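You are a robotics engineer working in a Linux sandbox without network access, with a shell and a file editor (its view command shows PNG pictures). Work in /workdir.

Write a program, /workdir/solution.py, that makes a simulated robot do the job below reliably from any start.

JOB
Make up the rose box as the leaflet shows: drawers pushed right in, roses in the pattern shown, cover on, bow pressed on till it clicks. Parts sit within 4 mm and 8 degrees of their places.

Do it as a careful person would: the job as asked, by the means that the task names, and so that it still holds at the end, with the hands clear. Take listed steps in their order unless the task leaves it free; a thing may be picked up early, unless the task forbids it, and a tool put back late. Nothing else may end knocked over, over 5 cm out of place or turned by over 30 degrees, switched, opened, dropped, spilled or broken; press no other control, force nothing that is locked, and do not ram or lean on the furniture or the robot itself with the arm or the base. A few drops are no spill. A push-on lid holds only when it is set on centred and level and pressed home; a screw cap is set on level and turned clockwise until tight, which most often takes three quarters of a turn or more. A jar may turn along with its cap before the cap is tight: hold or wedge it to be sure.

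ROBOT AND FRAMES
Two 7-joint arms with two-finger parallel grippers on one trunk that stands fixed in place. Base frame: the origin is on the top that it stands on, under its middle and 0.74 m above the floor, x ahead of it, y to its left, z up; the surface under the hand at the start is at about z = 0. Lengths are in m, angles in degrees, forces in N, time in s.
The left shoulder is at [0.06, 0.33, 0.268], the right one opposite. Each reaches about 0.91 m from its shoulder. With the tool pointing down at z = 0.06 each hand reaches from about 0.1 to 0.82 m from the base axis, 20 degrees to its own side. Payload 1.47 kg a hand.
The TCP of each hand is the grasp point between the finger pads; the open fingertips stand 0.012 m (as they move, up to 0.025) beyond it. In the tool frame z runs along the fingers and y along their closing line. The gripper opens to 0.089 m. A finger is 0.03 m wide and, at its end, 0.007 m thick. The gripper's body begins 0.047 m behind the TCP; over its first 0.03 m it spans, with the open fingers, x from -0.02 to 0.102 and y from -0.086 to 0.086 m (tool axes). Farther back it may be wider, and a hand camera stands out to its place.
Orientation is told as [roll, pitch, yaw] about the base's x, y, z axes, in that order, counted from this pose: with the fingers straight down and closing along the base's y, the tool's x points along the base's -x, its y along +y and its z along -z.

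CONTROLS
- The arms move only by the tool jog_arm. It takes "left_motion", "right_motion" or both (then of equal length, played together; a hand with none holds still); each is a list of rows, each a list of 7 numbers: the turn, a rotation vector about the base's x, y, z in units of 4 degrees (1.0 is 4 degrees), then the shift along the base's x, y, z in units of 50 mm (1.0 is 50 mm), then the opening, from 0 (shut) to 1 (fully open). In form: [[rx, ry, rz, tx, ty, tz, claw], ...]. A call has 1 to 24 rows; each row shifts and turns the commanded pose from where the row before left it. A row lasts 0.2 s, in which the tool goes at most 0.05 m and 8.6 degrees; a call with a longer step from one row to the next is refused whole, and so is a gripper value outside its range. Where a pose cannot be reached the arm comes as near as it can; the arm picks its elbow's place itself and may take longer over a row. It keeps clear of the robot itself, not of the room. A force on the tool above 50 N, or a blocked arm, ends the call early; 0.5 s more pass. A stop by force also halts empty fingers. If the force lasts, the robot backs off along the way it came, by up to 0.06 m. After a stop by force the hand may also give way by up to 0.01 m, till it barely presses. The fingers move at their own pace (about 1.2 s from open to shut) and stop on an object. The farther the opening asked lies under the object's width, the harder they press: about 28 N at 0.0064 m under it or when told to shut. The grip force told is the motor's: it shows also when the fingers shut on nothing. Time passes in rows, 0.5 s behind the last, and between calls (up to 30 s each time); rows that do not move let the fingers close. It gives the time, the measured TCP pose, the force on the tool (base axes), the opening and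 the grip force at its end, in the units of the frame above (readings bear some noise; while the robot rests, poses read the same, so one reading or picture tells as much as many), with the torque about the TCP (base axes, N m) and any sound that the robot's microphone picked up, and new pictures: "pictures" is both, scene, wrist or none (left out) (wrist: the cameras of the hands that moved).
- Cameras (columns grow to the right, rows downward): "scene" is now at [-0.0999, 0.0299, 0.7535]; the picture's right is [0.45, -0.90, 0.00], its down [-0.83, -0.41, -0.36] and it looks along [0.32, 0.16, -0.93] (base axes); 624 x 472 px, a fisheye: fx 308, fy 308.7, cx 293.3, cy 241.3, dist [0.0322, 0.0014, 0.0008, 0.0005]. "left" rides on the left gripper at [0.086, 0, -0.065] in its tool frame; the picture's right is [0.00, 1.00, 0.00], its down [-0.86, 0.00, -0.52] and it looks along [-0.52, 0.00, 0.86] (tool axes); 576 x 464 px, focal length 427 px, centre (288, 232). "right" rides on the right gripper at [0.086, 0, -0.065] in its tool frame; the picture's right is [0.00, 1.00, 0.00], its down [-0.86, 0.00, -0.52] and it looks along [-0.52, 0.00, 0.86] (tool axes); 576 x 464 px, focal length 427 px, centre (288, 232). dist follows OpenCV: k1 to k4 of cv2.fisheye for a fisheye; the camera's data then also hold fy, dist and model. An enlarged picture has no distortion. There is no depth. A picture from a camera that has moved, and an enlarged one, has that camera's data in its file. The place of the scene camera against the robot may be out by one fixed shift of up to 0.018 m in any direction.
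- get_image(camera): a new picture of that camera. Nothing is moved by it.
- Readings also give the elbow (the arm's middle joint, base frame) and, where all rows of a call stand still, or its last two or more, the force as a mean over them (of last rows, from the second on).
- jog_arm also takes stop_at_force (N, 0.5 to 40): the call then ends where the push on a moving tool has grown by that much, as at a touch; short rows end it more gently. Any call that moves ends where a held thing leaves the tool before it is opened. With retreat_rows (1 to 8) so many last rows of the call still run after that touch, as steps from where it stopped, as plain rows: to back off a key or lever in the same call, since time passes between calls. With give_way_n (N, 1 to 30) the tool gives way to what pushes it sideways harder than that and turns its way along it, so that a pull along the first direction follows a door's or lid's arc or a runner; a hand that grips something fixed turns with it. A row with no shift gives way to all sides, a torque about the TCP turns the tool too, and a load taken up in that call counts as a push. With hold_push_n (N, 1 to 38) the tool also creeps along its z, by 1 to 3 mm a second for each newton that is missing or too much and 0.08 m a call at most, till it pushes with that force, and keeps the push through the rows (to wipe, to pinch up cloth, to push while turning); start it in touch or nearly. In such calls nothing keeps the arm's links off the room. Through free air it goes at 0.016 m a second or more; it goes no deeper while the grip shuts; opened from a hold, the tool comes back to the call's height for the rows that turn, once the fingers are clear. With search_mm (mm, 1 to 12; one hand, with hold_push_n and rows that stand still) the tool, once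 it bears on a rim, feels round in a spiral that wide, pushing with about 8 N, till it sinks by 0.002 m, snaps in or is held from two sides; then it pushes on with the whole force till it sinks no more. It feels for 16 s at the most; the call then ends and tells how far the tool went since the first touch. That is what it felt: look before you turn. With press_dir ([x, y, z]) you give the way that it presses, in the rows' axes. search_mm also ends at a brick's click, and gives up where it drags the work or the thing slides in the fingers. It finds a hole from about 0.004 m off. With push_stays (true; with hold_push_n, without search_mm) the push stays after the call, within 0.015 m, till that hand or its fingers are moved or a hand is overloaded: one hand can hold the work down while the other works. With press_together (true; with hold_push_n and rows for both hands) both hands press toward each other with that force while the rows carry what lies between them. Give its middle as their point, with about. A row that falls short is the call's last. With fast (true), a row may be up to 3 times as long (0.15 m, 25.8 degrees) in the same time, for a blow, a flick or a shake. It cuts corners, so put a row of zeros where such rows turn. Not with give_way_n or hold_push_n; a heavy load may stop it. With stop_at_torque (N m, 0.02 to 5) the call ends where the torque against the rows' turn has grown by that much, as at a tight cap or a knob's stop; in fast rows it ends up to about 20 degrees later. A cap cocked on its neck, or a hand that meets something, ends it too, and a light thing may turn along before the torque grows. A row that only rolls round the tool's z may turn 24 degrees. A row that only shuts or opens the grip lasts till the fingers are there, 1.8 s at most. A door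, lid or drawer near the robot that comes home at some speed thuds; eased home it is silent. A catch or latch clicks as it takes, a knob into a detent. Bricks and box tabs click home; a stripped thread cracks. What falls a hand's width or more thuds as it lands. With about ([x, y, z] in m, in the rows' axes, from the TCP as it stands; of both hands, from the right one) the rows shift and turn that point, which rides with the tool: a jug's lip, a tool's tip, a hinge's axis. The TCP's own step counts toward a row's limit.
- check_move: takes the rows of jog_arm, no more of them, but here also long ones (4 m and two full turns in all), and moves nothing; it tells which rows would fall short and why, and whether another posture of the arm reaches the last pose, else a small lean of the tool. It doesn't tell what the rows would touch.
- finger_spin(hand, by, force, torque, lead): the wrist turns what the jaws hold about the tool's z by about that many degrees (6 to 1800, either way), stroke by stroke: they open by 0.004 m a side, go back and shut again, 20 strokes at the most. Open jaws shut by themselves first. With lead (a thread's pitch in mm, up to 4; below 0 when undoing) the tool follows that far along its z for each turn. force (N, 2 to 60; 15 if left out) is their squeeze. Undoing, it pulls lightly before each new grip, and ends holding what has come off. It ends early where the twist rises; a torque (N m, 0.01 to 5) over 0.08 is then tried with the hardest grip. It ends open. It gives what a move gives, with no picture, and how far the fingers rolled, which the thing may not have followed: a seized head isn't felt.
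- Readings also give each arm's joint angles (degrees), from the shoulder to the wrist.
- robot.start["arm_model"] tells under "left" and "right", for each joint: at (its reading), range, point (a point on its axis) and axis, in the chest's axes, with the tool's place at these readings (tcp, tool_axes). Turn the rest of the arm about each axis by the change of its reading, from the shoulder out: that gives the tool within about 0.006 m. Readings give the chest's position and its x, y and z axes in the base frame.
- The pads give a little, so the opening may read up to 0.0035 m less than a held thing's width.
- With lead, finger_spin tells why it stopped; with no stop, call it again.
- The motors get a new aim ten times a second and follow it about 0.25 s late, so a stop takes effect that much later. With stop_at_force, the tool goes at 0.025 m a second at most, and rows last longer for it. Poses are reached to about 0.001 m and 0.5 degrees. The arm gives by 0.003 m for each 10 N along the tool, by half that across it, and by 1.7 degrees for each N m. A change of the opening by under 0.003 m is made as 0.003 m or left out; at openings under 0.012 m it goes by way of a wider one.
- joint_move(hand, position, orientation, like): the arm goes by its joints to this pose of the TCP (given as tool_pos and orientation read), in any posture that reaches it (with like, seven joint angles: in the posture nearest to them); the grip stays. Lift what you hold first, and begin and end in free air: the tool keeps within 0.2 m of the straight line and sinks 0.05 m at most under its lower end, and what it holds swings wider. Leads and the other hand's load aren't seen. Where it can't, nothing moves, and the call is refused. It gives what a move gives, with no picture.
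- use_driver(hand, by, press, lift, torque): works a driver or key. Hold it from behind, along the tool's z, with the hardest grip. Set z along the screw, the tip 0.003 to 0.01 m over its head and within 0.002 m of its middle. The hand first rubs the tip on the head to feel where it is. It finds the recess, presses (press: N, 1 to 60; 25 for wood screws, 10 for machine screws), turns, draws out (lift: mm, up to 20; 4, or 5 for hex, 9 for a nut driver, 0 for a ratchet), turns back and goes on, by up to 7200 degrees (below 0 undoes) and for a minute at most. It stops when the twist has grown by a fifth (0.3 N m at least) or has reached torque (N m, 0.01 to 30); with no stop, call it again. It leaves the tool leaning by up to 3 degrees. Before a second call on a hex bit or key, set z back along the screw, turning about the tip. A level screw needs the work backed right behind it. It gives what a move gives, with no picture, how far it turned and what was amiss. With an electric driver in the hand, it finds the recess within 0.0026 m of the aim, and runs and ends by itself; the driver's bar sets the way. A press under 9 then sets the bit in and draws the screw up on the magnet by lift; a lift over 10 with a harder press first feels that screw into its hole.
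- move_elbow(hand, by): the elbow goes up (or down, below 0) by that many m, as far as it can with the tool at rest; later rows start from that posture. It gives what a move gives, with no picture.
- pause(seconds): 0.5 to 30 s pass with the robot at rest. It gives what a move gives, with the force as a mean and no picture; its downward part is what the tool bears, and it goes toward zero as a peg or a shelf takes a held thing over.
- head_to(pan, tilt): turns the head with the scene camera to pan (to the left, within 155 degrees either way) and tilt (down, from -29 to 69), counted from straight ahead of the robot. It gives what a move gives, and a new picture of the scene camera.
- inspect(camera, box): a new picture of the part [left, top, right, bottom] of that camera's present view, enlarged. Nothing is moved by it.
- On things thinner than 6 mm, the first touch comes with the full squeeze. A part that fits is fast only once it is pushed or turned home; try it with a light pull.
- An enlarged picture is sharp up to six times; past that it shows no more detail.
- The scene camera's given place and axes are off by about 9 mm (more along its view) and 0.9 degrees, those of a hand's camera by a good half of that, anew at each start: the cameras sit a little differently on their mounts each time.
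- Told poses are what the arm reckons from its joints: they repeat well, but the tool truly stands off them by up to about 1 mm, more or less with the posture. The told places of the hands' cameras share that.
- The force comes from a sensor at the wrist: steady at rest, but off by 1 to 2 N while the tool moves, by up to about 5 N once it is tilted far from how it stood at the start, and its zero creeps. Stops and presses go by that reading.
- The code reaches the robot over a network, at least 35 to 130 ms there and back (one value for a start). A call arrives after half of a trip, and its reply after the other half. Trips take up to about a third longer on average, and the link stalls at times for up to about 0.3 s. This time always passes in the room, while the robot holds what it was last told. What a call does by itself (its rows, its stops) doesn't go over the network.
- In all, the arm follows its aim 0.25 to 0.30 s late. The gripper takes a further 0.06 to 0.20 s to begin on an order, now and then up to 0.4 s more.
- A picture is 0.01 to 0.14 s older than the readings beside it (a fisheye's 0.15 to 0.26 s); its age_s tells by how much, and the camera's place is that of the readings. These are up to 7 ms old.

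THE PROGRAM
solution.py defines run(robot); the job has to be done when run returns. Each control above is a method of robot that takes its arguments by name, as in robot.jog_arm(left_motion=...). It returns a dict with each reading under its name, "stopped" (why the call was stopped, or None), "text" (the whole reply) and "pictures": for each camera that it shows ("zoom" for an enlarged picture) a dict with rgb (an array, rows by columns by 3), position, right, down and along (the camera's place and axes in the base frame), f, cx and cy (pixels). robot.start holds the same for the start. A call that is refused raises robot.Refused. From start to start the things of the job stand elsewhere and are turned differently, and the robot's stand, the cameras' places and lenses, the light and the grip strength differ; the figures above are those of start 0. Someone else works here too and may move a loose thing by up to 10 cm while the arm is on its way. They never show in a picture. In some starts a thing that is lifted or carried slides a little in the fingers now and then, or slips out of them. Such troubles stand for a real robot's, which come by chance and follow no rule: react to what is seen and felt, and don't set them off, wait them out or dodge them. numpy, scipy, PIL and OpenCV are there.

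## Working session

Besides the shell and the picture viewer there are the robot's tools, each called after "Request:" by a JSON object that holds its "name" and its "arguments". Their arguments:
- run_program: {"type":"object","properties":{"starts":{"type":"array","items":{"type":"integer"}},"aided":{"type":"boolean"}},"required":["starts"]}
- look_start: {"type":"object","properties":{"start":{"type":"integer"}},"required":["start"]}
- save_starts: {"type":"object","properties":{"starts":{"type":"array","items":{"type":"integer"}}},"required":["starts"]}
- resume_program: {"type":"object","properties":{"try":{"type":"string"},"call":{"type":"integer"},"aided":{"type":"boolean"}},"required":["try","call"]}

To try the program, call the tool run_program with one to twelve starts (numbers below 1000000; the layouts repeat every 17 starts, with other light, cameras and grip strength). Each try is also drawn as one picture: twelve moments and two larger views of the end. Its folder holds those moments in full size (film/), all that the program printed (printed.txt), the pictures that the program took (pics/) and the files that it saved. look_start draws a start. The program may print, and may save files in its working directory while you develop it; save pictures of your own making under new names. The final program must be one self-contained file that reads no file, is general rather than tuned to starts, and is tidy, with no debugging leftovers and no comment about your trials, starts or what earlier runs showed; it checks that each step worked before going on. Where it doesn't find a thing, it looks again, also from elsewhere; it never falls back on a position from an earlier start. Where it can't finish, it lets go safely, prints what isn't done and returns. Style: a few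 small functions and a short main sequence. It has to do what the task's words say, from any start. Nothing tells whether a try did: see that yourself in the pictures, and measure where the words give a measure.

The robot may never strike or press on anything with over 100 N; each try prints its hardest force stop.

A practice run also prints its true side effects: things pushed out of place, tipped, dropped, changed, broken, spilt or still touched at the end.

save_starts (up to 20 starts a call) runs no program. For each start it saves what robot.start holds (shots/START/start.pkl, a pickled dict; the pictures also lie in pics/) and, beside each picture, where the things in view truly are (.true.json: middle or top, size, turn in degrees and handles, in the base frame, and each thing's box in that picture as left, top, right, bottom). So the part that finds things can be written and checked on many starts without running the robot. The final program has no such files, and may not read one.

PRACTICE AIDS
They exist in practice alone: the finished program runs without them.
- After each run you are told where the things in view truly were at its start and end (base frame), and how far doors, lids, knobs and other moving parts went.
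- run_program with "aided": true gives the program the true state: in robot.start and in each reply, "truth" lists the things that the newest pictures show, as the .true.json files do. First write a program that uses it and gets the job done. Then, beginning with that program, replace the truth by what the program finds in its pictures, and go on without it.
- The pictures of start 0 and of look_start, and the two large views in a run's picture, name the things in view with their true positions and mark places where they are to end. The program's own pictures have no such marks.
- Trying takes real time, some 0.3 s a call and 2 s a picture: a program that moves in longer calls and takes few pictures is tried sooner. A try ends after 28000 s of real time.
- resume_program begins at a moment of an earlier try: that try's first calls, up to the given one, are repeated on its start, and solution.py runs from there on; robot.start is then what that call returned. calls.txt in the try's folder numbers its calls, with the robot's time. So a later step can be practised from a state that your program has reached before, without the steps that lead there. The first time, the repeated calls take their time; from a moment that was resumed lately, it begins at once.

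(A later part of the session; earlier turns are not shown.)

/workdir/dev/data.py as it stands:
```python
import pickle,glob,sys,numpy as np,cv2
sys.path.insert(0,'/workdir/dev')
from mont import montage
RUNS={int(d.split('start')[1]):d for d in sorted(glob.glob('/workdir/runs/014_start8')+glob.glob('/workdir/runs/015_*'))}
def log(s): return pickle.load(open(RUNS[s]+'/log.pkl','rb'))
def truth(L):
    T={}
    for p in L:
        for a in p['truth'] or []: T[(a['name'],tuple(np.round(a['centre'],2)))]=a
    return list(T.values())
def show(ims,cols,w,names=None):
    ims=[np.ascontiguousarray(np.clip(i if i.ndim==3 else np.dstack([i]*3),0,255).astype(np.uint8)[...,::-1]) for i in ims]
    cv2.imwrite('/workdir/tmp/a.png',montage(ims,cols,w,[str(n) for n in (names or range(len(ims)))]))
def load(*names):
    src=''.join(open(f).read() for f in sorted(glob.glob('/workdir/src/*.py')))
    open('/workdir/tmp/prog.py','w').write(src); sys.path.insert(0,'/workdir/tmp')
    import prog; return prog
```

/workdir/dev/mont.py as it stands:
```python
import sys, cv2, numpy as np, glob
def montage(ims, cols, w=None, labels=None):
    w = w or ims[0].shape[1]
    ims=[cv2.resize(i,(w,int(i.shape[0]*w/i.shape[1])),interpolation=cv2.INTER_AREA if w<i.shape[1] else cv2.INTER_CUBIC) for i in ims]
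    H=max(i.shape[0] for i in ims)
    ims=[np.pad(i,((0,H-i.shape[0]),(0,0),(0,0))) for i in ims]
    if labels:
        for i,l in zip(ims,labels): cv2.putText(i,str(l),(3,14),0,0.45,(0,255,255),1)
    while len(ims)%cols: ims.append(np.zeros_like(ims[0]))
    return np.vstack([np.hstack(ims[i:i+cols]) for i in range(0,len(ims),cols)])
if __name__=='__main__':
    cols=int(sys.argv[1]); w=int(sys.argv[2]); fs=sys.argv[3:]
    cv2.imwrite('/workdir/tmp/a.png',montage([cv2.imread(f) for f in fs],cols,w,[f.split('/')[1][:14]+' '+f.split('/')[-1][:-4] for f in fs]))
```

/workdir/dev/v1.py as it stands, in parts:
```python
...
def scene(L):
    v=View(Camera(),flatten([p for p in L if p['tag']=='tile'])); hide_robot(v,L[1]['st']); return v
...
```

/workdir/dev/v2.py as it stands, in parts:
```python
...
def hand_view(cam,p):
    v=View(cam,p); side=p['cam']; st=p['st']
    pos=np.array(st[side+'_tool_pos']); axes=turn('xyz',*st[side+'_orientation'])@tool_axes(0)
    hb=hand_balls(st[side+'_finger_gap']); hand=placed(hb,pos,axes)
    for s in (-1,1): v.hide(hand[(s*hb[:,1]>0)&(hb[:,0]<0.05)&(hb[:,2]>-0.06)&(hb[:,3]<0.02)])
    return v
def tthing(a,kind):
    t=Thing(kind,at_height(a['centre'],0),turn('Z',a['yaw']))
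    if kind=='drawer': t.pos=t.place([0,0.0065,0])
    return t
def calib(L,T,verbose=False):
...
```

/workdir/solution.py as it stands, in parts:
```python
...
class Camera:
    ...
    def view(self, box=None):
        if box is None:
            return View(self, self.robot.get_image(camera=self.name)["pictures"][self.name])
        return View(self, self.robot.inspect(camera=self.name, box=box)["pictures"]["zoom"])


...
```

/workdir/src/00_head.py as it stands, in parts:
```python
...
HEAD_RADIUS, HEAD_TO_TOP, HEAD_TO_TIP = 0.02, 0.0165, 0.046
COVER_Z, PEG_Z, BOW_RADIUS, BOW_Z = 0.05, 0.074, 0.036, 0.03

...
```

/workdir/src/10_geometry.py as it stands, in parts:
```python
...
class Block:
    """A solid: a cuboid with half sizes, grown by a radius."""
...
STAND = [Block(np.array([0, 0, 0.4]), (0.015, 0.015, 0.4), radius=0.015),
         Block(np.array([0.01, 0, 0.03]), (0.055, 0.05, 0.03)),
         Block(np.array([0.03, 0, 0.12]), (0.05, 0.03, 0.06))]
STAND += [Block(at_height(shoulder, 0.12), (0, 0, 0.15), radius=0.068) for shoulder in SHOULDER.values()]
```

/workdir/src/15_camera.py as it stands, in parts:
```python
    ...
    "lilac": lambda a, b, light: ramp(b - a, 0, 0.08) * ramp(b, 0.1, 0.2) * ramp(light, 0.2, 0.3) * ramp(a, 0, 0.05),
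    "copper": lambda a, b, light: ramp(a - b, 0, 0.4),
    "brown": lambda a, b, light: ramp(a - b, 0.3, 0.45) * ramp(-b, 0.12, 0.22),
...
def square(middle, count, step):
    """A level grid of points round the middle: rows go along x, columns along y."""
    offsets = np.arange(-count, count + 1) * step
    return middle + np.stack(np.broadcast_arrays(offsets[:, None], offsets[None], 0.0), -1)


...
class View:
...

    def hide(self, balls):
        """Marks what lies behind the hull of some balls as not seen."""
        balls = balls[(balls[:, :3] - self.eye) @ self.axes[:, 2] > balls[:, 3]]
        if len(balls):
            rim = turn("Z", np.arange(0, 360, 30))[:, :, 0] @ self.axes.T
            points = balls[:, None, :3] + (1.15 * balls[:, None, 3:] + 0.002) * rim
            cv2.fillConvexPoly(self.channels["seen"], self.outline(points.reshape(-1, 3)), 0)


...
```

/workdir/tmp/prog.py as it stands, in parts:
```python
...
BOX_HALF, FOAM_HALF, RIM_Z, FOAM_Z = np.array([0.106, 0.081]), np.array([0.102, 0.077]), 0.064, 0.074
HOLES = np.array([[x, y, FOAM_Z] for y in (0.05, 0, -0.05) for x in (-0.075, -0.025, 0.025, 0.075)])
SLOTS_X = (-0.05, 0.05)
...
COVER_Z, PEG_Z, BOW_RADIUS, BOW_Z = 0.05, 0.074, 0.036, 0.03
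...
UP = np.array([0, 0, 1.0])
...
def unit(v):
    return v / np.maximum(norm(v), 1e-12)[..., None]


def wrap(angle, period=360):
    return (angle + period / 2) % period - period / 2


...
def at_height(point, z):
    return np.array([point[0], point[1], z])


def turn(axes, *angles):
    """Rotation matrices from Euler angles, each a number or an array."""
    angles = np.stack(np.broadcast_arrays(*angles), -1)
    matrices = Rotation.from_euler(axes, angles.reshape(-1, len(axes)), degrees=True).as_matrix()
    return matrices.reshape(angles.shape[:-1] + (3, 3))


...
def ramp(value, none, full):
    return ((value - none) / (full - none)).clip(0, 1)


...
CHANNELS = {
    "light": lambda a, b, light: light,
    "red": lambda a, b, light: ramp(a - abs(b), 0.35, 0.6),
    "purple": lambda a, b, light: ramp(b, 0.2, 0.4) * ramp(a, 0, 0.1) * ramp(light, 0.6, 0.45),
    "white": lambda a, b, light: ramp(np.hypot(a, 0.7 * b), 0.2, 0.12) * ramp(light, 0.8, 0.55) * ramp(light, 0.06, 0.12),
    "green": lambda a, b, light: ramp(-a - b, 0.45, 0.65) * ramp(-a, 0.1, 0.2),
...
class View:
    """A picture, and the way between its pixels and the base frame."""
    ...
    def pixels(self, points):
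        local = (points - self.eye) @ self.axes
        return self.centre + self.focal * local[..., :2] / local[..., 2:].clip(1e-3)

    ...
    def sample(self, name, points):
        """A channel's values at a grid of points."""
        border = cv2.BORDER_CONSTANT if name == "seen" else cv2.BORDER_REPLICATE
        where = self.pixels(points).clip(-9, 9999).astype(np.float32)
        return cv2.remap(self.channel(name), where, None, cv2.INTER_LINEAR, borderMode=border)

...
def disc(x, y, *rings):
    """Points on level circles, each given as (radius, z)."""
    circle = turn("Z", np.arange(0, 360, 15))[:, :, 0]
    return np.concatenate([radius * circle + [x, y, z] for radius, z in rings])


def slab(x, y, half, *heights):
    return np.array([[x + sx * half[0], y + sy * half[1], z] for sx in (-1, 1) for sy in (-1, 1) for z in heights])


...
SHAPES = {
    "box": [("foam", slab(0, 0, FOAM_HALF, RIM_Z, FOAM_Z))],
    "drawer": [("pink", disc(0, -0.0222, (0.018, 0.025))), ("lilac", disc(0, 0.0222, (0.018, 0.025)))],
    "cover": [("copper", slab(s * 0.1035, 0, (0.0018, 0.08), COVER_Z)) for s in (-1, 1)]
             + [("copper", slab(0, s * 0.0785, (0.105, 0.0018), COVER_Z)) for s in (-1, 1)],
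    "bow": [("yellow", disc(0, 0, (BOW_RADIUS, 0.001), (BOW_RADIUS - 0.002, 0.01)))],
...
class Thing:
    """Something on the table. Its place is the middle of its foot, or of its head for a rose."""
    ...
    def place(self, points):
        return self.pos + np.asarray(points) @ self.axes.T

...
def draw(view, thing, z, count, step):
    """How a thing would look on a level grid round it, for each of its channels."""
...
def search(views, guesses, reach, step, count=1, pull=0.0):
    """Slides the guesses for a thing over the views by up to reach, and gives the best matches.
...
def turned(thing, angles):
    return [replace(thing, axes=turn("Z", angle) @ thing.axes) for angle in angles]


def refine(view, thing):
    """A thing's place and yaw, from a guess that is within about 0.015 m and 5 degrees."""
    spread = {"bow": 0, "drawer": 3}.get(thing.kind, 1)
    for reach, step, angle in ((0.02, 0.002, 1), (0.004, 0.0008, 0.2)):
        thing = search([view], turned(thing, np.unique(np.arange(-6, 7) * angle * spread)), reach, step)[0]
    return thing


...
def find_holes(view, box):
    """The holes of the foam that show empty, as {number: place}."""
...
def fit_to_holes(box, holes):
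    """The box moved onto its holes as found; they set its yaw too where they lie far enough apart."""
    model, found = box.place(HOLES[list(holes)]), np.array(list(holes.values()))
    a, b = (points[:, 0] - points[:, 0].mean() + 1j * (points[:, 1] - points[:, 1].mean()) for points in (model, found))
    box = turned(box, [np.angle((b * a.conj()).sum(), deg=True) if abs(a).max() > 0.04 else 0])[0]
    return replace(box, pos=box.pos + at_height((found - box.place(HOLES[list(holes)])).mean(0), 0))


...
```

View /workdir/tmp/a.png

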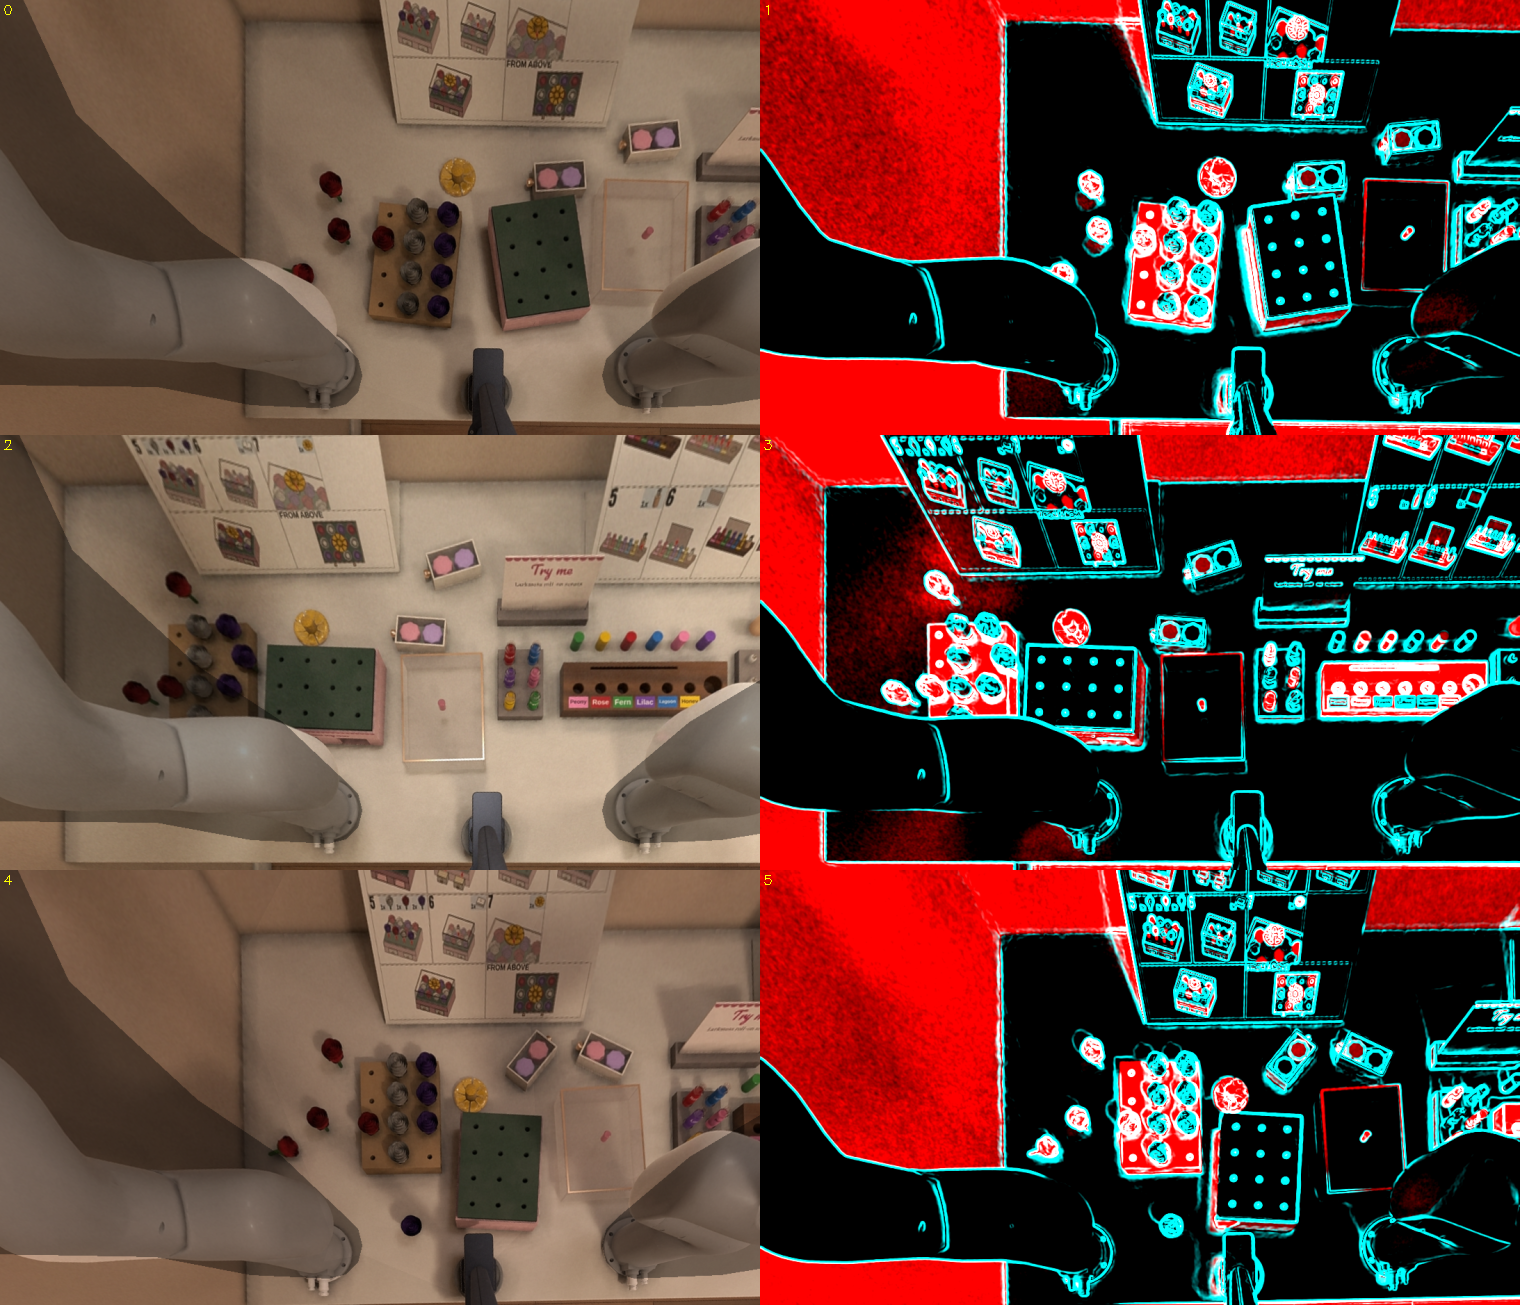

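```bash
cd /workdir && cat dev/e6.py && cut -c1-220 runs/008_start2/printed.txt && cat dev/e8.py | head -50 && cut -c1-250 runs/011_start3/printed.txt | head -30
```

```text
def run(robot):
    x = X(robot)
    b = np.array([0.311,-0.0967,0]); yaw=-88.83
    B=lambda u,v,z: b+Rz(yaw)@[u,v,z]
    jm(x,'left',[0.33,0.33,0.4],toolR(20))
    h='right'
    for yw,el,d in ((0,90,0.28),(-90,90,0.28),(-170,80,0.28),(-30,60,0.25)):
        jlook(x,h,b+[0,0,0.074],d,yw,el); x.pic(h,'cal')
    jm(x,h,B(0.05,-0.14,0.15),toolR(0,-10))
    x.go(h,B(0.05,-0.14,0.045),toolR(0,-20),step=0.01,stop_at_force=5)
    x.pic(h,'slot'); x.pic(h,'slotz',[168,130,408,370])
    x.go(h,B(0.05,-0.14,0.15),toolR(0),v=False)
    d,dy,u=[0.493,-0.175,0],-180,0.05
    g=np.array(d)+Rz(dy)@[0,-0.0435+0.017,0]
    x.go(h,g+[0,0,0.15],toolR(dy+90),v=False)
    x.go(h,g+[0,0,0.08],grip=0.8,settle=1,v=False)
    x.go(h,g+[0,0,0.033],step=0.01,stop_at_force=4)
    x.go(h,grip=0.5,settle=2)
    x.go(h,g+[0,0,0.14],settle=3)
    x.go(h,B(u,-0.081-0.09,0.14),toolR(yaw+90),v=False)
    x.go(h,B(u,-0.081-0.09,0.06),v=False)
    x.go(h,B(u,-0.081-0.09,0.02),step=0.003,stop_at_force=3)
    z=x.pos(h)[2]+0.004
    x.go(h,B(u,-0.081-0.088,z),settle=2)
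    for k in range(8):
        x.go(h,B(u,-0.081-0.086+0.0015*k,z),settle=3)
        if np.linalg.norm(x.st[h+'_ft_force'])>12: return x.save()
    tr(x,'box',b,h)
    x.go(h,B(u,-0.081-0.024,z),step=0.004,stop_at_force=8); tr(x,'box',b,h); tr(x,'drawer',B(u,-0.05,0),h)
    if np.linalg.norm(x.pos(h)-B(u,-0.105,z))>0.003: return x.save()
    x.go(h,grip=0.75,settle=1,v=False)
    x.go(h,B(u,-0.081-0.085,z+0.003),step=0.01,stop_at_force=4)
    x.go(h,grip=0,settle=2,v=False); x.pic(h,'push')
    x.go(h,B(u,-0.081-0.040,0.034),step=0.004,stop_at_force=6); tr(x,'box',b,h); tr(x,'drawer',B(u,-0.05,0),h)
    for k in range(9):
        x.go(h,B(u,-0.081-0.038+0.002*k,0.034),step=0.002,settle=3)
        if np.linalg.norm(x.st[h+'_ft_force'])>12: break
        if k in (2,4): tr(x,'box',b,h); t=tr(x,'drawer',B(u,-0.05,0),h)
    tr(x,'box',b,h); t=tr(x,'drawer',B(u,-0.05,0),h)
    x.go(h,B(u,-0.081-0.06,0.034),v=False)
    x.go(h,B(u,-0.081-0.06,0.1),grip=1,v=False); x.pic(h,'done')
    x.save()
t=19.4 right pos=[0.1721, -0.1496, 0.0453] o=[0.0, -20.0, -0.1] F=[-0.6, -0.1, 0.0] T=[0.01, -0.08, 0.01] gap=0.0888 gf=0.1 
t=27.4 right pos=[0.4925, -0.1477, 0.0332] o=[-0.2, -0.2, -90.0] F=[0.1, 0.0, -0.2] T=[-0.01, 0.01, 0.01] gap=0.0708 gf=0.1 
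t=29.1 right pos=[0.4925, -0.148, 0.0339] o=[-0.1, -0.2, -90.0] F=[-0.4, 0.0, 0.9] T=[0.03, -0.07, 0.01] gap=0.0547 gf=24.8 
t=30.9 right pos=[0.4919, -0.1481, 0.1406] o=[-0.2, -0.1, -90.0] F=[-0.2, -0.3, -0.7] T=[0.06, -0.02, 0.0] gap=0.0545 gf=24.6 
t=37.9 right pos=[0.1409, -0.1491, 0.0336] o=[0.0, 0.0, 1.2] F=[-0.2, 0.1, -0.2] T=[-0.01, 0.03, -0.01] gap=0.0545 gf=24.1 ['stopped in row 11 (right hand): FORCE']
t=39.0 right pos=[0.1434, -0.1505, 0.0376] o=[0.0, 0.0, 1.2] F=[-0.7, -0.3, -1.1] T=[0.04, -0.08, 0.0] gap=0.0545 gf=24.7 
t=40.4 right pos=[0.1448, -0.1512, 0.0376] o=[0.1, 0.0, 1.2] F=[-0.5, -0.2, -1.2] T=[0.02, -0.05, 0.01] gap=0.0545 gf=24.2 
t=41.8 right pos=[0.1466, -0.1504, 0.0377] o=[0.1, 0.0, 1.2] F=[-0.1, -0.1, -0.7] T=[0.01, 0.01, 0.0] gap=0.0545 gf=24.3 
t=43.1 right pos=[0.148, -0.1502, 0.0376] o=[0.1, 0.0, 1.2] F=[0.0, -0.1, -0.8] T=[0.01, 0.02, 0.0] gap=0.0545 gf=24.3 
t=44.5 right pos=[0.1491, -0.1506, 0.0376] o=[0.0, 0.0, 1.2] F=[-0.4, -0.6, -0.5] T=[0.06, -0.06, -0.01] gap=0.0545 gf=25.0 
t=45.9 right pos=[0.1508, -0.1506, 0.0377] o=[0.1, 0.0, 1.2] F=[-0.3, -0.2, -0.8] T=[0.03, -0.02, 0.01] gap=0.0545 gf=24.8 
t=47.2 right pos=[0.1525, -0.15, 0.0374] o=[0.0, 0.0, 1.3] F=[-0.3, 0.1, -0.4] T=[-0.02, -0.09, 0.01] gap=0.0545 gf=24.9 
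t=48.6 right pos=[0.1536, -0.1509, 0.0376] o=[0.1, 0.0, 1.2] F=[-0.4, 0.1, -1.1] T=[-0.01, -0.03, 0.0] gap=0.0545 gf=24.1 
t=50.0 right pos=[0.1553, -0.1503, 0.0375] o=[0.0, 0.0, 1.3] F=[-0.2, 0.0, -0.5] T=[0.01, -0.09, 0.02] gap=0.0545 gf=24.4 
   TRUTH rose box [0.311, -0.097, 0.037] -89.0 0 [0.0, 0.074]
t=53.2 right pos=[0.2078, -0.1493, 0.0376] o=[0.0, 0.0, 1.2] F=[-0.3, -0.2, -0.8] T=[0.02, -0.02, 0.0] gap=0.0545 gf=24.5 
   TRUTH rose box [0.311, -0.097, 0.037] -89.0 0 [0.0, 0.074]
   TRUTH soap drawer [0.235, -0.148, 0.019] -89.0 0 [0.004, 0.033]
t=57.7 right pos=[0.1464, -0.1507, 0.041] o=[0.0, 0.0, 1.3] F=[-0.5, -0.2, -0.2] T=[0.02, -0.08, 0.0] gap=0.0667 gf=0.1 
t=62.9 right pos=[0.1907, -0.1492, 0.0349] o=[0.0, 0.0, 1.3] F=[-0.7, -0.1, -0.2] T=[0.02, -0.07, 0.0] gap=0.0 gf=22.3 
   TRUTH rose box [0.311, -0.097, 0.037] -89.0 0 [0.0, 0.074]
   TRUTH soap drawer [0.262, -0.148, 0.019] -89.0 0 [0.004, 0.033]
t=64.6 right pos=[0.193, -0.1492, 0.0347] o=[0.0, 0.0, 1.3] F=[-0.1, -0.1, 0.1] T=[0.01, -0.02, -0.01] gap=0.0 gf=23.0 
t=66.1 right pos=[0.1953, -0.1491, 0.0347] o=[0.0, 0.0, 1.3] F=[-0.4, -0.2, 0.0] T=[0.02, -0.05, 0.0] gap=0.0 gf=22.4 
t=67.5 right pos=[0.1975, -0.1489, 0.0345] o=[0.0, 0.0, 1.3] F=[-0.1, -0.3, -0.3] T=[0.04, -0.02, 0.0] gap=0.0 gf=22.8 
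   TRUTH rose box [0.311, -0.097, 0.037] -89.0 0 [0.0, 0.074]
   TRUTH soap drawer [0.269, -0.147, 0.019] -89.0 0 [0.004, 0.033]
t=69.0 right pos=[0.1991, -0.1498, 0.0345] o=[0.0, 0.0, 1.3] F=[-0.4, -0.3, 0.0] T=[0.03, -0.05, 0.01] gap=0.0 gf=22.7 
t=70.3 right pos=[0.2014, -0.1491, 0.0344] o=[0.0, 0.0, 1.3] F=[-0.6, -0.3, 0.2] T=[0.03, -0.1, 0.01] gap=0.0 gf=22.6 
   TRUTH rose box [0.311, -0.097, 0.037] -89.0 0 [0.0, 0.074]
   TRUTH soap drawer [0.273, -0.147, 0.019] -89.0 0 [0.004, 0.033]
t=71.8 right pos=[0.2031, -0.1491, 0.0341] o=[0.0, 0.0, 1.3] F=[-1.2, -0.4, 0.2] T=[0.07, 0.01, 0.01] gap=0.0 gf=22.3 
t=73.2 right pos=[0.2046, -0.1497, 0.0341] o=[0.0, 0.0, 1.3] F=[-1.6, -0.7, 0.3] T=[0.09, -0.04, 0.01] gap=0.0 gf=22.1 
t=74.7 right pos=[0.2074, -0.1494, 0.0343] o=[0.0, 0.0, 1.3] F=[-0.7, -0.4, 0.1] T=[0.04, -0.07, 0.01] gap=0.0 gf=22.5 
t=76.1 right pos=[0.2092, -0.1493, 0.0352] o=[0.0, 0.0, 1.3] F=[-0.6, -0.1, -0.1] T=[0.03, -0.05, 0.01] gap=0.0 gf=22.6 
   TRUTH rose box [0.316, -0.097, 0.037] -88.0 0 [0.0, 0.074]
   TRUTH soap drawer [0.281, -0.147, 0.019] -88.0 0 [0.004, 0.033]
def run(robot):
    x = X(robot)
    t=x.things('rose box')[0]; b=np.array([*t['centre'][:2],0]); yaw=t['yaw']
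    B=lambda u,v,z: b+Rz(yaw)@[u,v,z]
    def both(rows,**kw):
        n=max(map(len,rows)); rows=[r+[[0]*7]*(n-len(r)) for r in rows]
        r=x.upd(robot.jog_arm(left_motion=rows[0],right_motion=rows[1],**kw)); x.say('left',r); x.say('right',r); x.cmd={}; tr(x,'box',b); return r
    jm(x,'left',[0.33,0.33,0.4],toolR(20))
    ex=Rz(yaw)@[1,0,0]; ey=Rz(yaw)@[0,1,0]
    Rs={}
    for h,u in (('right',1),('left',-1)):
        Rs[h]=rot(ey,22*u)@toolR(yaw+90)
        tip=lambda uu,z: B(uu*u,0,z)-Rs[h][:,2]*0.0243
        jm(x,h,tip(0.12,0.15),Rs[h])
        x.go(h,tip(0.119,0.09),grip=0,settle=3,v=False); x.go(h,tip(0.119,0.052),step=0.004,stop_at_force=3)
    both([x.rows('left',x.pos('left')+ex*0.006,step=0.003),x.rows('right',x.pos('right')-ex*0.006,step=0.003)])
    Z=[[0]*7]*4
    both([Z,Z],hold_push_n=10,press_together=True)
    ab=lambda: list(map(float,(x.pos('left')-x.pos('right'))/2))
    d0=np.linalg.norm(ab())
    for U in ([[0,0,0,0,0,0.3,0]]*6+Z, [[0,0,-1.0,0,0,0,0]]*20+Z, [[0,0,1.,0,0,0,0]]*20+Z,[[0,0,1.,0,0,0,0]]*20+Z,[[0,0,-1.,0,0,0,0]]*20+Z,[[0,0,0,0,0,-0.3,0]]*5+[[0,0,0,0,0,-0.05,0]]*6+Z):
        both([U,U],hold_push_n=10,press_together=True,about=ab())
        print(x.st['left_joint angles'],x.st['right_joint angles'])
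        x.pic('scene','lift',[150,120,450,420])
        if np.linalg.norm(ab())<d0-0.005: return x.save()
    both([x.rows('left',x.pos('left')+Rz(yaw)@[-0.008,0,0],step=0.003),x.rows('right',x.pos('right')+Rz(yaw)@[0.008,0,0],step=0.003)])
    U=[[0,0,0,0,0,0.5,0]]*4
    both([U,U])
    x.save()
t=13.3 right pos=[0.2986, -0.2034, 0.0744] o=[21.8, 0.2, -1.9] F=[-0.2, -0.3, -0.2] T=[0.06, -0.05, -0.01] gap=0.0 gf=21.8 
t=15.7 left pos=[0.3648, 0.15, 0.2757] o=[-14.3, 0.4, 3.2] F=[0.0, 0.0, -0.4] T=[0.0, 0.01, -0.01] gap=0.0887 gf=0.0 ['the left forearm leant on something, up to 44 N', 'hardest press of base, trunk or arm so far: 37 N', 'stops so far: 1', 'stopped (
t=20.0 left pos=[0.365, 0.1491, 0.1771] o=[-14.3, 0.6, 3.0] F=[0.0, -0.1, 0.1] T=[0.03, 0.0, -0.01] gap=0.0 gf=20.2 ['hardest press of base, trunk or arm so far: 37 N', 'stops so far: 1']
Traceback (most recent call last):
  File "solution.py", line 118, in run
    both([x.rows('left',x.pos('left')+ex*0.006,step=0.003),x.rows('right',x.pos('right')-ex*0.006,step=0.003)])
    ~~~~^^^^^^^^^^^^^^^^^^^^^^^^^^^^^^^^^^^^^^^^^^^^^^^^^^^^^^^^^^^^^^^^^^^^^^^^^^^^^^^^^^^^^^^^^^^^^^^^^^^^^^^
  File "solution.py", line 109, in both
    r=x.upd(robot.jog_arm(left_motion=rows[0],right_motion=rows[1],**kw)); x.say('left',r); x.say('right',r); x.cmd={}; tr(x,'box',b); return r
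            ~~~~~~~~~~~~~^^^^^^^^^^^^^^^^^^^^^^^^^^^^^^^^^^^^^^^^^^^^^^^
Refused: the rows must be a list of 1 to 24 entries
```

```bash
cd /workdir && cat > dev/v4.py <<'EOF'
import sys,time; sys.path.insert(0,'/workdir/dev')
from v2 import *
def slot_dark(view,box):
    """ratio for the face at own -y"""
    def light(x,half,z0,z1):
        g=np.array([[[x+u,-BOX_HALF[1],z] for u in np.linspace(-half,half,9)] for z in np.linspace(z0,z1,5)])
        g=box.place(g); m=view.sample('seen',g)>0.9
        return np.median(view.sample('light',g)[m]) if m.mean()>0.5 else np.nan
    d=unit(view.eye-box.place([0,-BOX_HALF[1],0.03]))@-box.axes[:,1]
    return d,np.mean([light(x,0.022,0.026,0.033) for x in SLOTS_X])/light(0,0.014,0.024,0.033)
F=[];B=[]
for s in sorted(RUNS):
    L=log(s); T=truth(L); cams,box=calib(L,T); out=[]
    for p in L:
        if p['tag'] in('box','side'):
            v=hand_view(cams[p['cam']],p)
            for k,b in ((F,box),(B,turned(box,[180])[0])):
                d,r=slot_dark(v,b)
                if d>0.12: k.append((round(float(d),2),round(float(r),2),s))
            b=refine(v,box); h=fit_to_holes(box,find_holes(v,box)); d=(b.pos-h.pos)*1000
            e=unit(at_height(v.eye-box.pos,0)); out.append(f'({d@e:.1f},{np.cross(UP,e)@d:.1f},{wrap(b.yaw-h.yaw):.1f})')
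    print(s,*out)
print('front',sorted(F)); print('back',sorted(B))
EOF
python3 dev/v4.py
```

```text
0 (-0.3,-0.4,-0.0) (0.1,-0.5,0.0) (-0.5,0.7,0.1) (-0.1,-0.3,-0.2) (-0.2,0.4,-0.0) (-0.7,0.6,0.2)
1 (-1.1,-0.7,-0.4) (0.6,-0.5,0.3) (-1.1,0.1,-0.2) (-0.4,0.1,0.4) (0.0,0.9,-0.5) (-0.8,-0.5,0.1)
4 (0.4,-0.3,0.2) (-0.1,0.9,0.2) (-1.4,-0.6,-0.0) (-0.7,-0.1,-0.1) (0.0,0.5,0.2) (-1.4,-0.1,0.2)
5 (0.6,0.1,-0.2) (-0.1,0.5,0.2) (-0.3,-0.0,0.0) (0.2,0.5,0.4) (-0.4,-0.3,0.0)
6 (-0.3,-0.5,0.1) (1.0,0.1,-0.2) (-1.0,-0.9,-0.1) (-0.3,-0.1,-0.4) (-0.2,1.0,-0.1) (-1.6,-0.0,0.1)
7 (0.4,-0.8,-0.2) (-0.9,0.3,-0.3) (-2.0,0.5,-0.0) (-0.3,-0.1,0.0) (0.2,0.5,0.4) (-0.9,1.0,-0.2)
8 (-0.6,-1.0,-0.0) (-0.8,0.3,0.2) (-2.1,0.9,0.0) (-0.2,-0.1,-0.3) (-0.2,0.2,-0.0) (-0.8,0.7,-0.1)
9 (-0.3,-0.2,-0.0) (1.2,-0.2,-0.2) (-0.7,1.1,-0.3) (-0.0,-0.3,0.0) (0.7,0.5,-0.0) (-0.6,0.9,-0.2)
10 (-0.8,-0.9,0.1) (0.5,-0.8,-0.0) (-0.4,-0.5,0.1) (-0.8,-0.4,-0.0) (0.1,0.7,-0.0) (-0.5,-0.8,-0.1)
12 (-0.3,-0.2,-0.3) (0.3,-0.3,-0.1) (-1.0,-0.8,-0.1) (-0.5,-0.2,-0.2) (0.1,0.1,0.2) (-1.4,0.1,0.1)
13 (0.0,-0.3,-0.2) (0.9,-0.0,-0.3) (-1.3,0.4,-0.1) (-0.4,-0.0,0.0) (-0.2,-0.4,-0.0) (-0.8,0.9,0.0)
15 (0.4,-0.3,0.0) (-0.6,0.5,0.0) (-1.2,-0.2,0.1) (-0.6,-0.0,-0.1) (0.3,0.6,-0.1) (-1.7,0.0,0.2)
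16 (0.1,-0.5,-0.1) (0.7,-0.2,-0.2) (-0.4,-0.8,-0.2) (-0.7,-0.1,-0.3) (0.1,0.6,-0.1) (-1.4,-1.1,0.1)
front [(0.13, 0.57, 10), (0.13, 0.99, 8), (0.16, 0.92, 7), (0.26, 0.42, 9), (0.27, 0.43, 9), (0.27, 0.62, 6), (0.28, 0.4, 13), (0.28, 0.63, 12), (0.29, 0.44, 16), (0.29, 0.46, 10), (0.29, 0.48, 0), (0.29, 0.49, 10), (0.29, 0.52, 4), (0.29, 0.56, 15), (0.3, 0.46, 0), (0.3, 0.59, 16), (0.3, 0.61, 15), (0.3, 0.63, 6), (0.3, 0.76, 1), (0.31, 0.48, 8), (0.31, 0.49, 12), (0.31, 0.5, 7), (0.32, 0.47, 1), (0.36, 0.57, 8), (0.37, 0.44, 13), (0.37, 0.57, 4), (0.39, 0.47, 7)]
back [(0.12, 0.99, 6), (0.14, 1.0, 12)]
```

```bash
cd /workdir && cat > dev/v5.py <<'EOF'
import sys,time; sys.path.insert(0,'/workdir/dev')
from v2 import *
CHANNELS['peg']=lambda a,b,l: ramp(a,0.2,0.4)*ramp(b,-0.1,0)
SHAPES['peg']=[('peg',disc(0,0,(0.007,COVER_Z),(0.007,PEG_Z)))]
D=[]
for s in sorted(RUNS):
    L=log(s); T=truth(L); cams,box=calib(L,T); out=[]
    for p in L:
        if p['tag'] in('box','side'):
            v=hand_view(cams[p['cam']],p); b=refine(v,box); h=fit_to_holes(box,find_holes(v,box)); D.append((b.pos-h.pos)*1000)
        if p['tag']=='cover':
            v=hand_view(cams[p['cam']],p); a=[a for a in T if a['name']=='clear cover'][0]; g=tthing(a,'cover'); c=refine(v,g)
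            pg=search([v],[Thing('peg',g.pos)],0.01,0.0005)[0]
            e=unit(at_height(v.eye-g.pos,0)); f=lambda d:f'({d@e*1000:.1f},{np.cross(UP,e)@d*1000:.1f})'
            u,w=v.pixels(pg.place([0,0,PEG_Z])).astype(int); sv=scene(L); sp=search([sv],[Thing('peg',g.pos)],0.05,0.0015)[0]; su,sw=sv.pixels(sp.place([0,0,0.065])).astype(int)
            print(s,'rim',f(c.pos-g.pos),round(c.score,2),'peg',f(pg.pos-g.pos),round(pg.score,2),[round(float(k[w,u]),2) for k in v.colour],'scene',round(sp.score,2),[round(float(k[sw,su]),2) for k in sv.colour])
print(np.mean(D,0),np.std(D,0))
EOF
python3 dev/v5.py
```

```text
0 rim (-1.9,0.6) 0.49 peg (1.8,0.6) 0.29 [0.41, 0.16, 0.68] scene 0.57 [0.42, 0.14, 0.69]
1 rim (-1.5,-0.5) 0.42 peg (2.6,-0.6) 0.28 [0.42, 0.18, 0.69] scene 0.41 [0.41, 0.15, 0.72]
4 rim (-0.8,-1.3) 0.35 peg (-8.9,-1.0) 0.26 [0.02, -0.01, 0.72] scene 0.43 [0.42, 0.11, 0.6]
5 rim (-1.6,0.3) 0.52 peg (2.3,0.3) 0.31 [0.43, 0.16, 0.7] scene 0.41 [0.41, 0.11, 0.67]
6 rim (-2.0,-0.8) 0.61 peg (2.0,-0.6) 0.31 [0.43, 0.19, 0.71] scene 0.42 [0.4, 0.14, 0.71]
7 rim (-1.9,-0.2) 0.68 peg (2.4,-0.0) 0.24 [0.39, 0.16, 0.75] scene 0.48 [0.42, 0.13, 0.67]
8 rim (-2.0,-0.3) 0.41 peg (-9.8,0.0) 0.25 [0.01, -0.01, 0.83] scene 0.39 [0.39, 0.12, 0.67]
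9 rim (-1.2,0.8) 0.36 peg (-8.3,0.7) 0.29 [0.04, -0.01, 0.73] scene 0.44 [0.41, 0.15, 0.71]
10 rim (-3.8,-0.0) 0.4 peg (-11.6,0.3) 0.26 [-0.01, 0.01, 0.78] scene 0.47 [0.44, 0.15, 0.66]
12 rim (-3.2,-0.2) 0.32 peg (-10.3,-0.5) 0.24 [0.03, -0.06, 0.68] scene 0.43 [0.38, 0.13, 0.73]
13 rim (-2.3,-0.3) 0.42 peg (-9.7,-0.2) 0.26 [0.05, -0.02, 0.66] scene 0.43 [0.38, 0.13, 0.72]
15 rim (-1.1,0.2) 0.54 peg (2.8,0.4) 0.32 [0.43, 0.14, 0.7] scene 0.45 [0.4, 0.13, 0.69]
16 rim (-3.2,-0.7) 0.38 peg (1.2,-0.6) 0.29 [0.41, 0.16, 0.69] scene 0.4 [0.4, 0.14, 0.69]
[0.41499459 0.44334994 0.        ] [0.55165731 0.4737921  0.        ]
```

```bash
cd /workdir && cat > dev/v6.py <<'EOF'
import sys,time; sys.path.insert(0,'/workdir/dev')
from v2 import *
SHAPES['t']=[('x',disc(0,0,(0.007,0)))]
class V: eye=np.array([0,0,1.]); onto=View.onto
im=draw(V(),Thing('t',np.zeros(3)),0,20,0.0008)['x']; print(ndimage.center_of_mass(im),im.sum()*0.64/np.pi)
ims=[]
for s in (5,9,6):
    L=log(s); T=truth(L); cams,box=calib(L,T)
    p=[p for p in L if p['tag']=='cover'][0]
    v=hand_view(cams[p['cam']],p); a=[a for a in T if a['name']=='clear cover'][0]; g=tthing(a,'cover')
    for pt,pts in (([0,0,0.06],disc(0,0,(0.007,COVER_Z),(0.007,PEG_Z))),)+tuple(([sx*0.1,sx*0.075,0.04],np.r_[slab(0,0,BOX_HALF,0,COVER_Z),slab(0,0,BOX_HALF-0.004,COVER_Z)]) for sx in (1,-1)):
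        c=v.pixels(g.place(pt)).astype(int).clip(45,[530,418]); K=5
        im=cv2.resize(p['rgb'][c[1]-45:c[1]+45,c[0]-45:c[0]+45],None,fx=K,fy=K,interpolation=cv2.INTER_CUBIC)
        for q in v.pixels(g.place(pts)): cv2.circle(im,tuple(((q-c+45+0.5)*K).astype(int)),2,(0,0,255),-1)
        ims.append(im)
show(ims,3,400)
EOF
python3 dev/v6.py
```

```text
(np.float64(20.002973240832507), np.float64(20.013875123885036)) 51.387947
```

View /workdir/tmp/a.png

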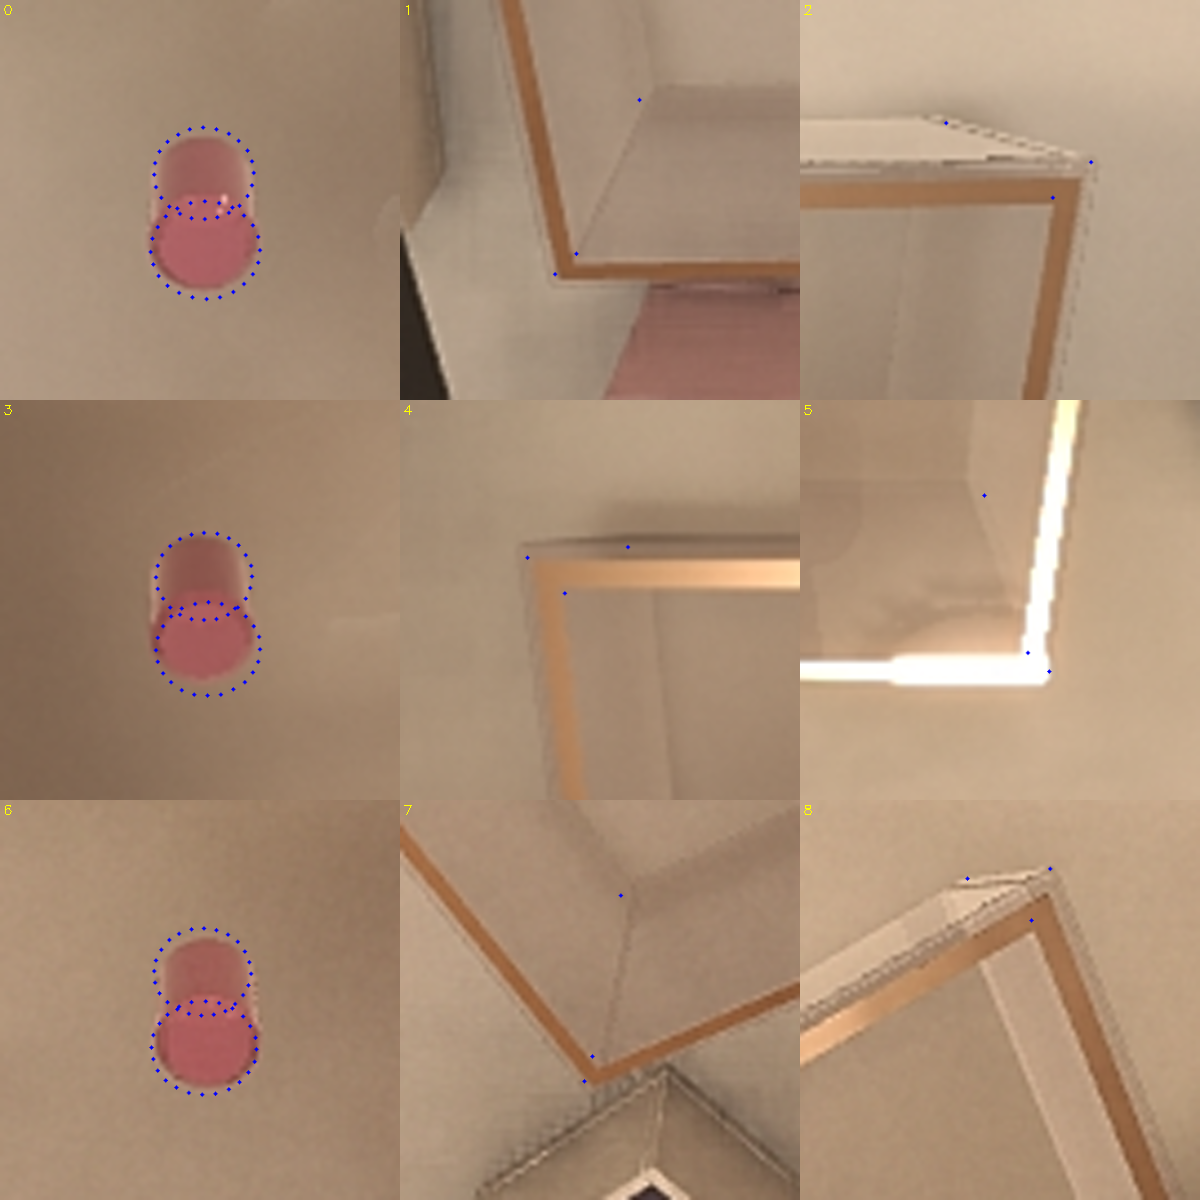

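```bash
cd /workdir && cat > dev/t.py <<'EOF'
import sys,time; sys.path.insert(0,'/workdir/dev')
from v2 import *
class V: eye=np.array([0,0,1.]); onto=View.onto
for y in (0,3,9,30,88):
    im=draw(V(),Thing('box',np.zeros(3),turn('Z',y)),0.069,170,0.0008)['foam']; print(np.round(ndimage.center_of_mass(im),2),im.sum()*0.64)
L=log(0); T=truth(L); cams,box=calib(L,T)
p=[p for p in L if p['tag']=='box'][0]; v=hand_view(cams[p['cam']],p)
# synthetic picture
big=np.full((464*8,576*8,3),200,np.uint8)
cv2.fillConvexPoly(big,cv2.convexHull(np.round((v.pixels(box.place(SHAPES['box'][0][1]))+0.5)*8-0.5).astype(np.int32)),(50,80,55))
for h in box.place(HOLES): cv2.fillConvexPoly(big,cv2.convexHull(np.round((v.pixels(h+disc(0,0,(0.004,-0.0015)))+0.5)*8-0.5).astype(np.int32)),(5,5,5))
p=dict(p,rgb=cv2.resize(big,(576,464),interpolation=cv2.INTER_AREA)); v=hand_view(cams[p['cam']],p)
print((refine(v,box).pos-box.pos)*1000,(fit_to_holes(box,find_holes(v,box)).pos-box.pos)*1000)
g=replace(box,pos=box.pos+[0.003,-0.0021,0]); print((refine(v,g).pos-box.pos)*1000)
EOF
python3 dev/t.py
```

```text
[170. 170.] 31909.12
[170.01 170.  ] 31902.559
[169.98 169.99] 31905.6
[170.03 170.01] 31853.92
[169.99 170.  ] 31900.16
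[0.01575605 0.00379605 0.        ] [0.00175283 0.00065304 0.        ]
[0.01551903 0.00505439 0.        ]
```

```bash
cd /workdir && python3 - <<'EOF'
import re
p='src/00_head.py'; s=open(p).read()
s=s.replace("COVER_Z, PEG_Z, BOW_RADIUS, BOW_Z = 0.05, 0.074, 0.036, 0.03","COVER_Z, PEG_Z, BOW_RADIUS, BOW_Z = 0.0535, 0.074, 0.036, 0.03\nRACK_HALF, RACK_Z, STEM = np.array([0.08, 0.109]), 0.034, 0.027")
open(p,'w').write(s)
p='src/15_camera.py'; s=open(p).read()
s=s.replace('''    "copper":''','''    "peg": lambda a, b, light: ramp(abs(a - 0.44), 0.2, 0.1) * ramp(abs(b - 0.15), 0.15, 0.08) * ramp(light, 0.3, 0.4),
    "copper":''')
s=s.replace('''    def hide(self, balls):''','''    def shows(self, point, radius):
        """Whether the picture holds all of a level disc."""
        return self.sample("seen", square(point, 4, radius / 4)).mean() > 0.9

    def hide(self, balls):''')
open(p,'w').write(s)
p='src/10_geometry.py'; s=open(p).read()
s=s.replace('''         Block(np.array([0.01, 0, 0.03]), (0.055, 0.05, 0.03)),
         Block(np.array([0.03, 0, 0.12]), (0.05, 0.03, 0.06))]''','''         Block(np.array([0, 0, 0]), (0, 0, 0), radius=0.058),
         Block(np.array([0.035, 0, 0.07]), (0.05, 0.03, 0.03))]''')
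open(p,'w').write(s)
EOF
python3 -c "
import sys; sys.path.insert(0,'dev')
from data import *
ims=[];n=[]
for s in (0,6,9):
    L=log(s)
    for p in L:
        if p['tag']=='mast': ims.append(p['rgb']); n.append(f'{s}')
show(ims,3,500,n)
"
```

```text
(no output)
```

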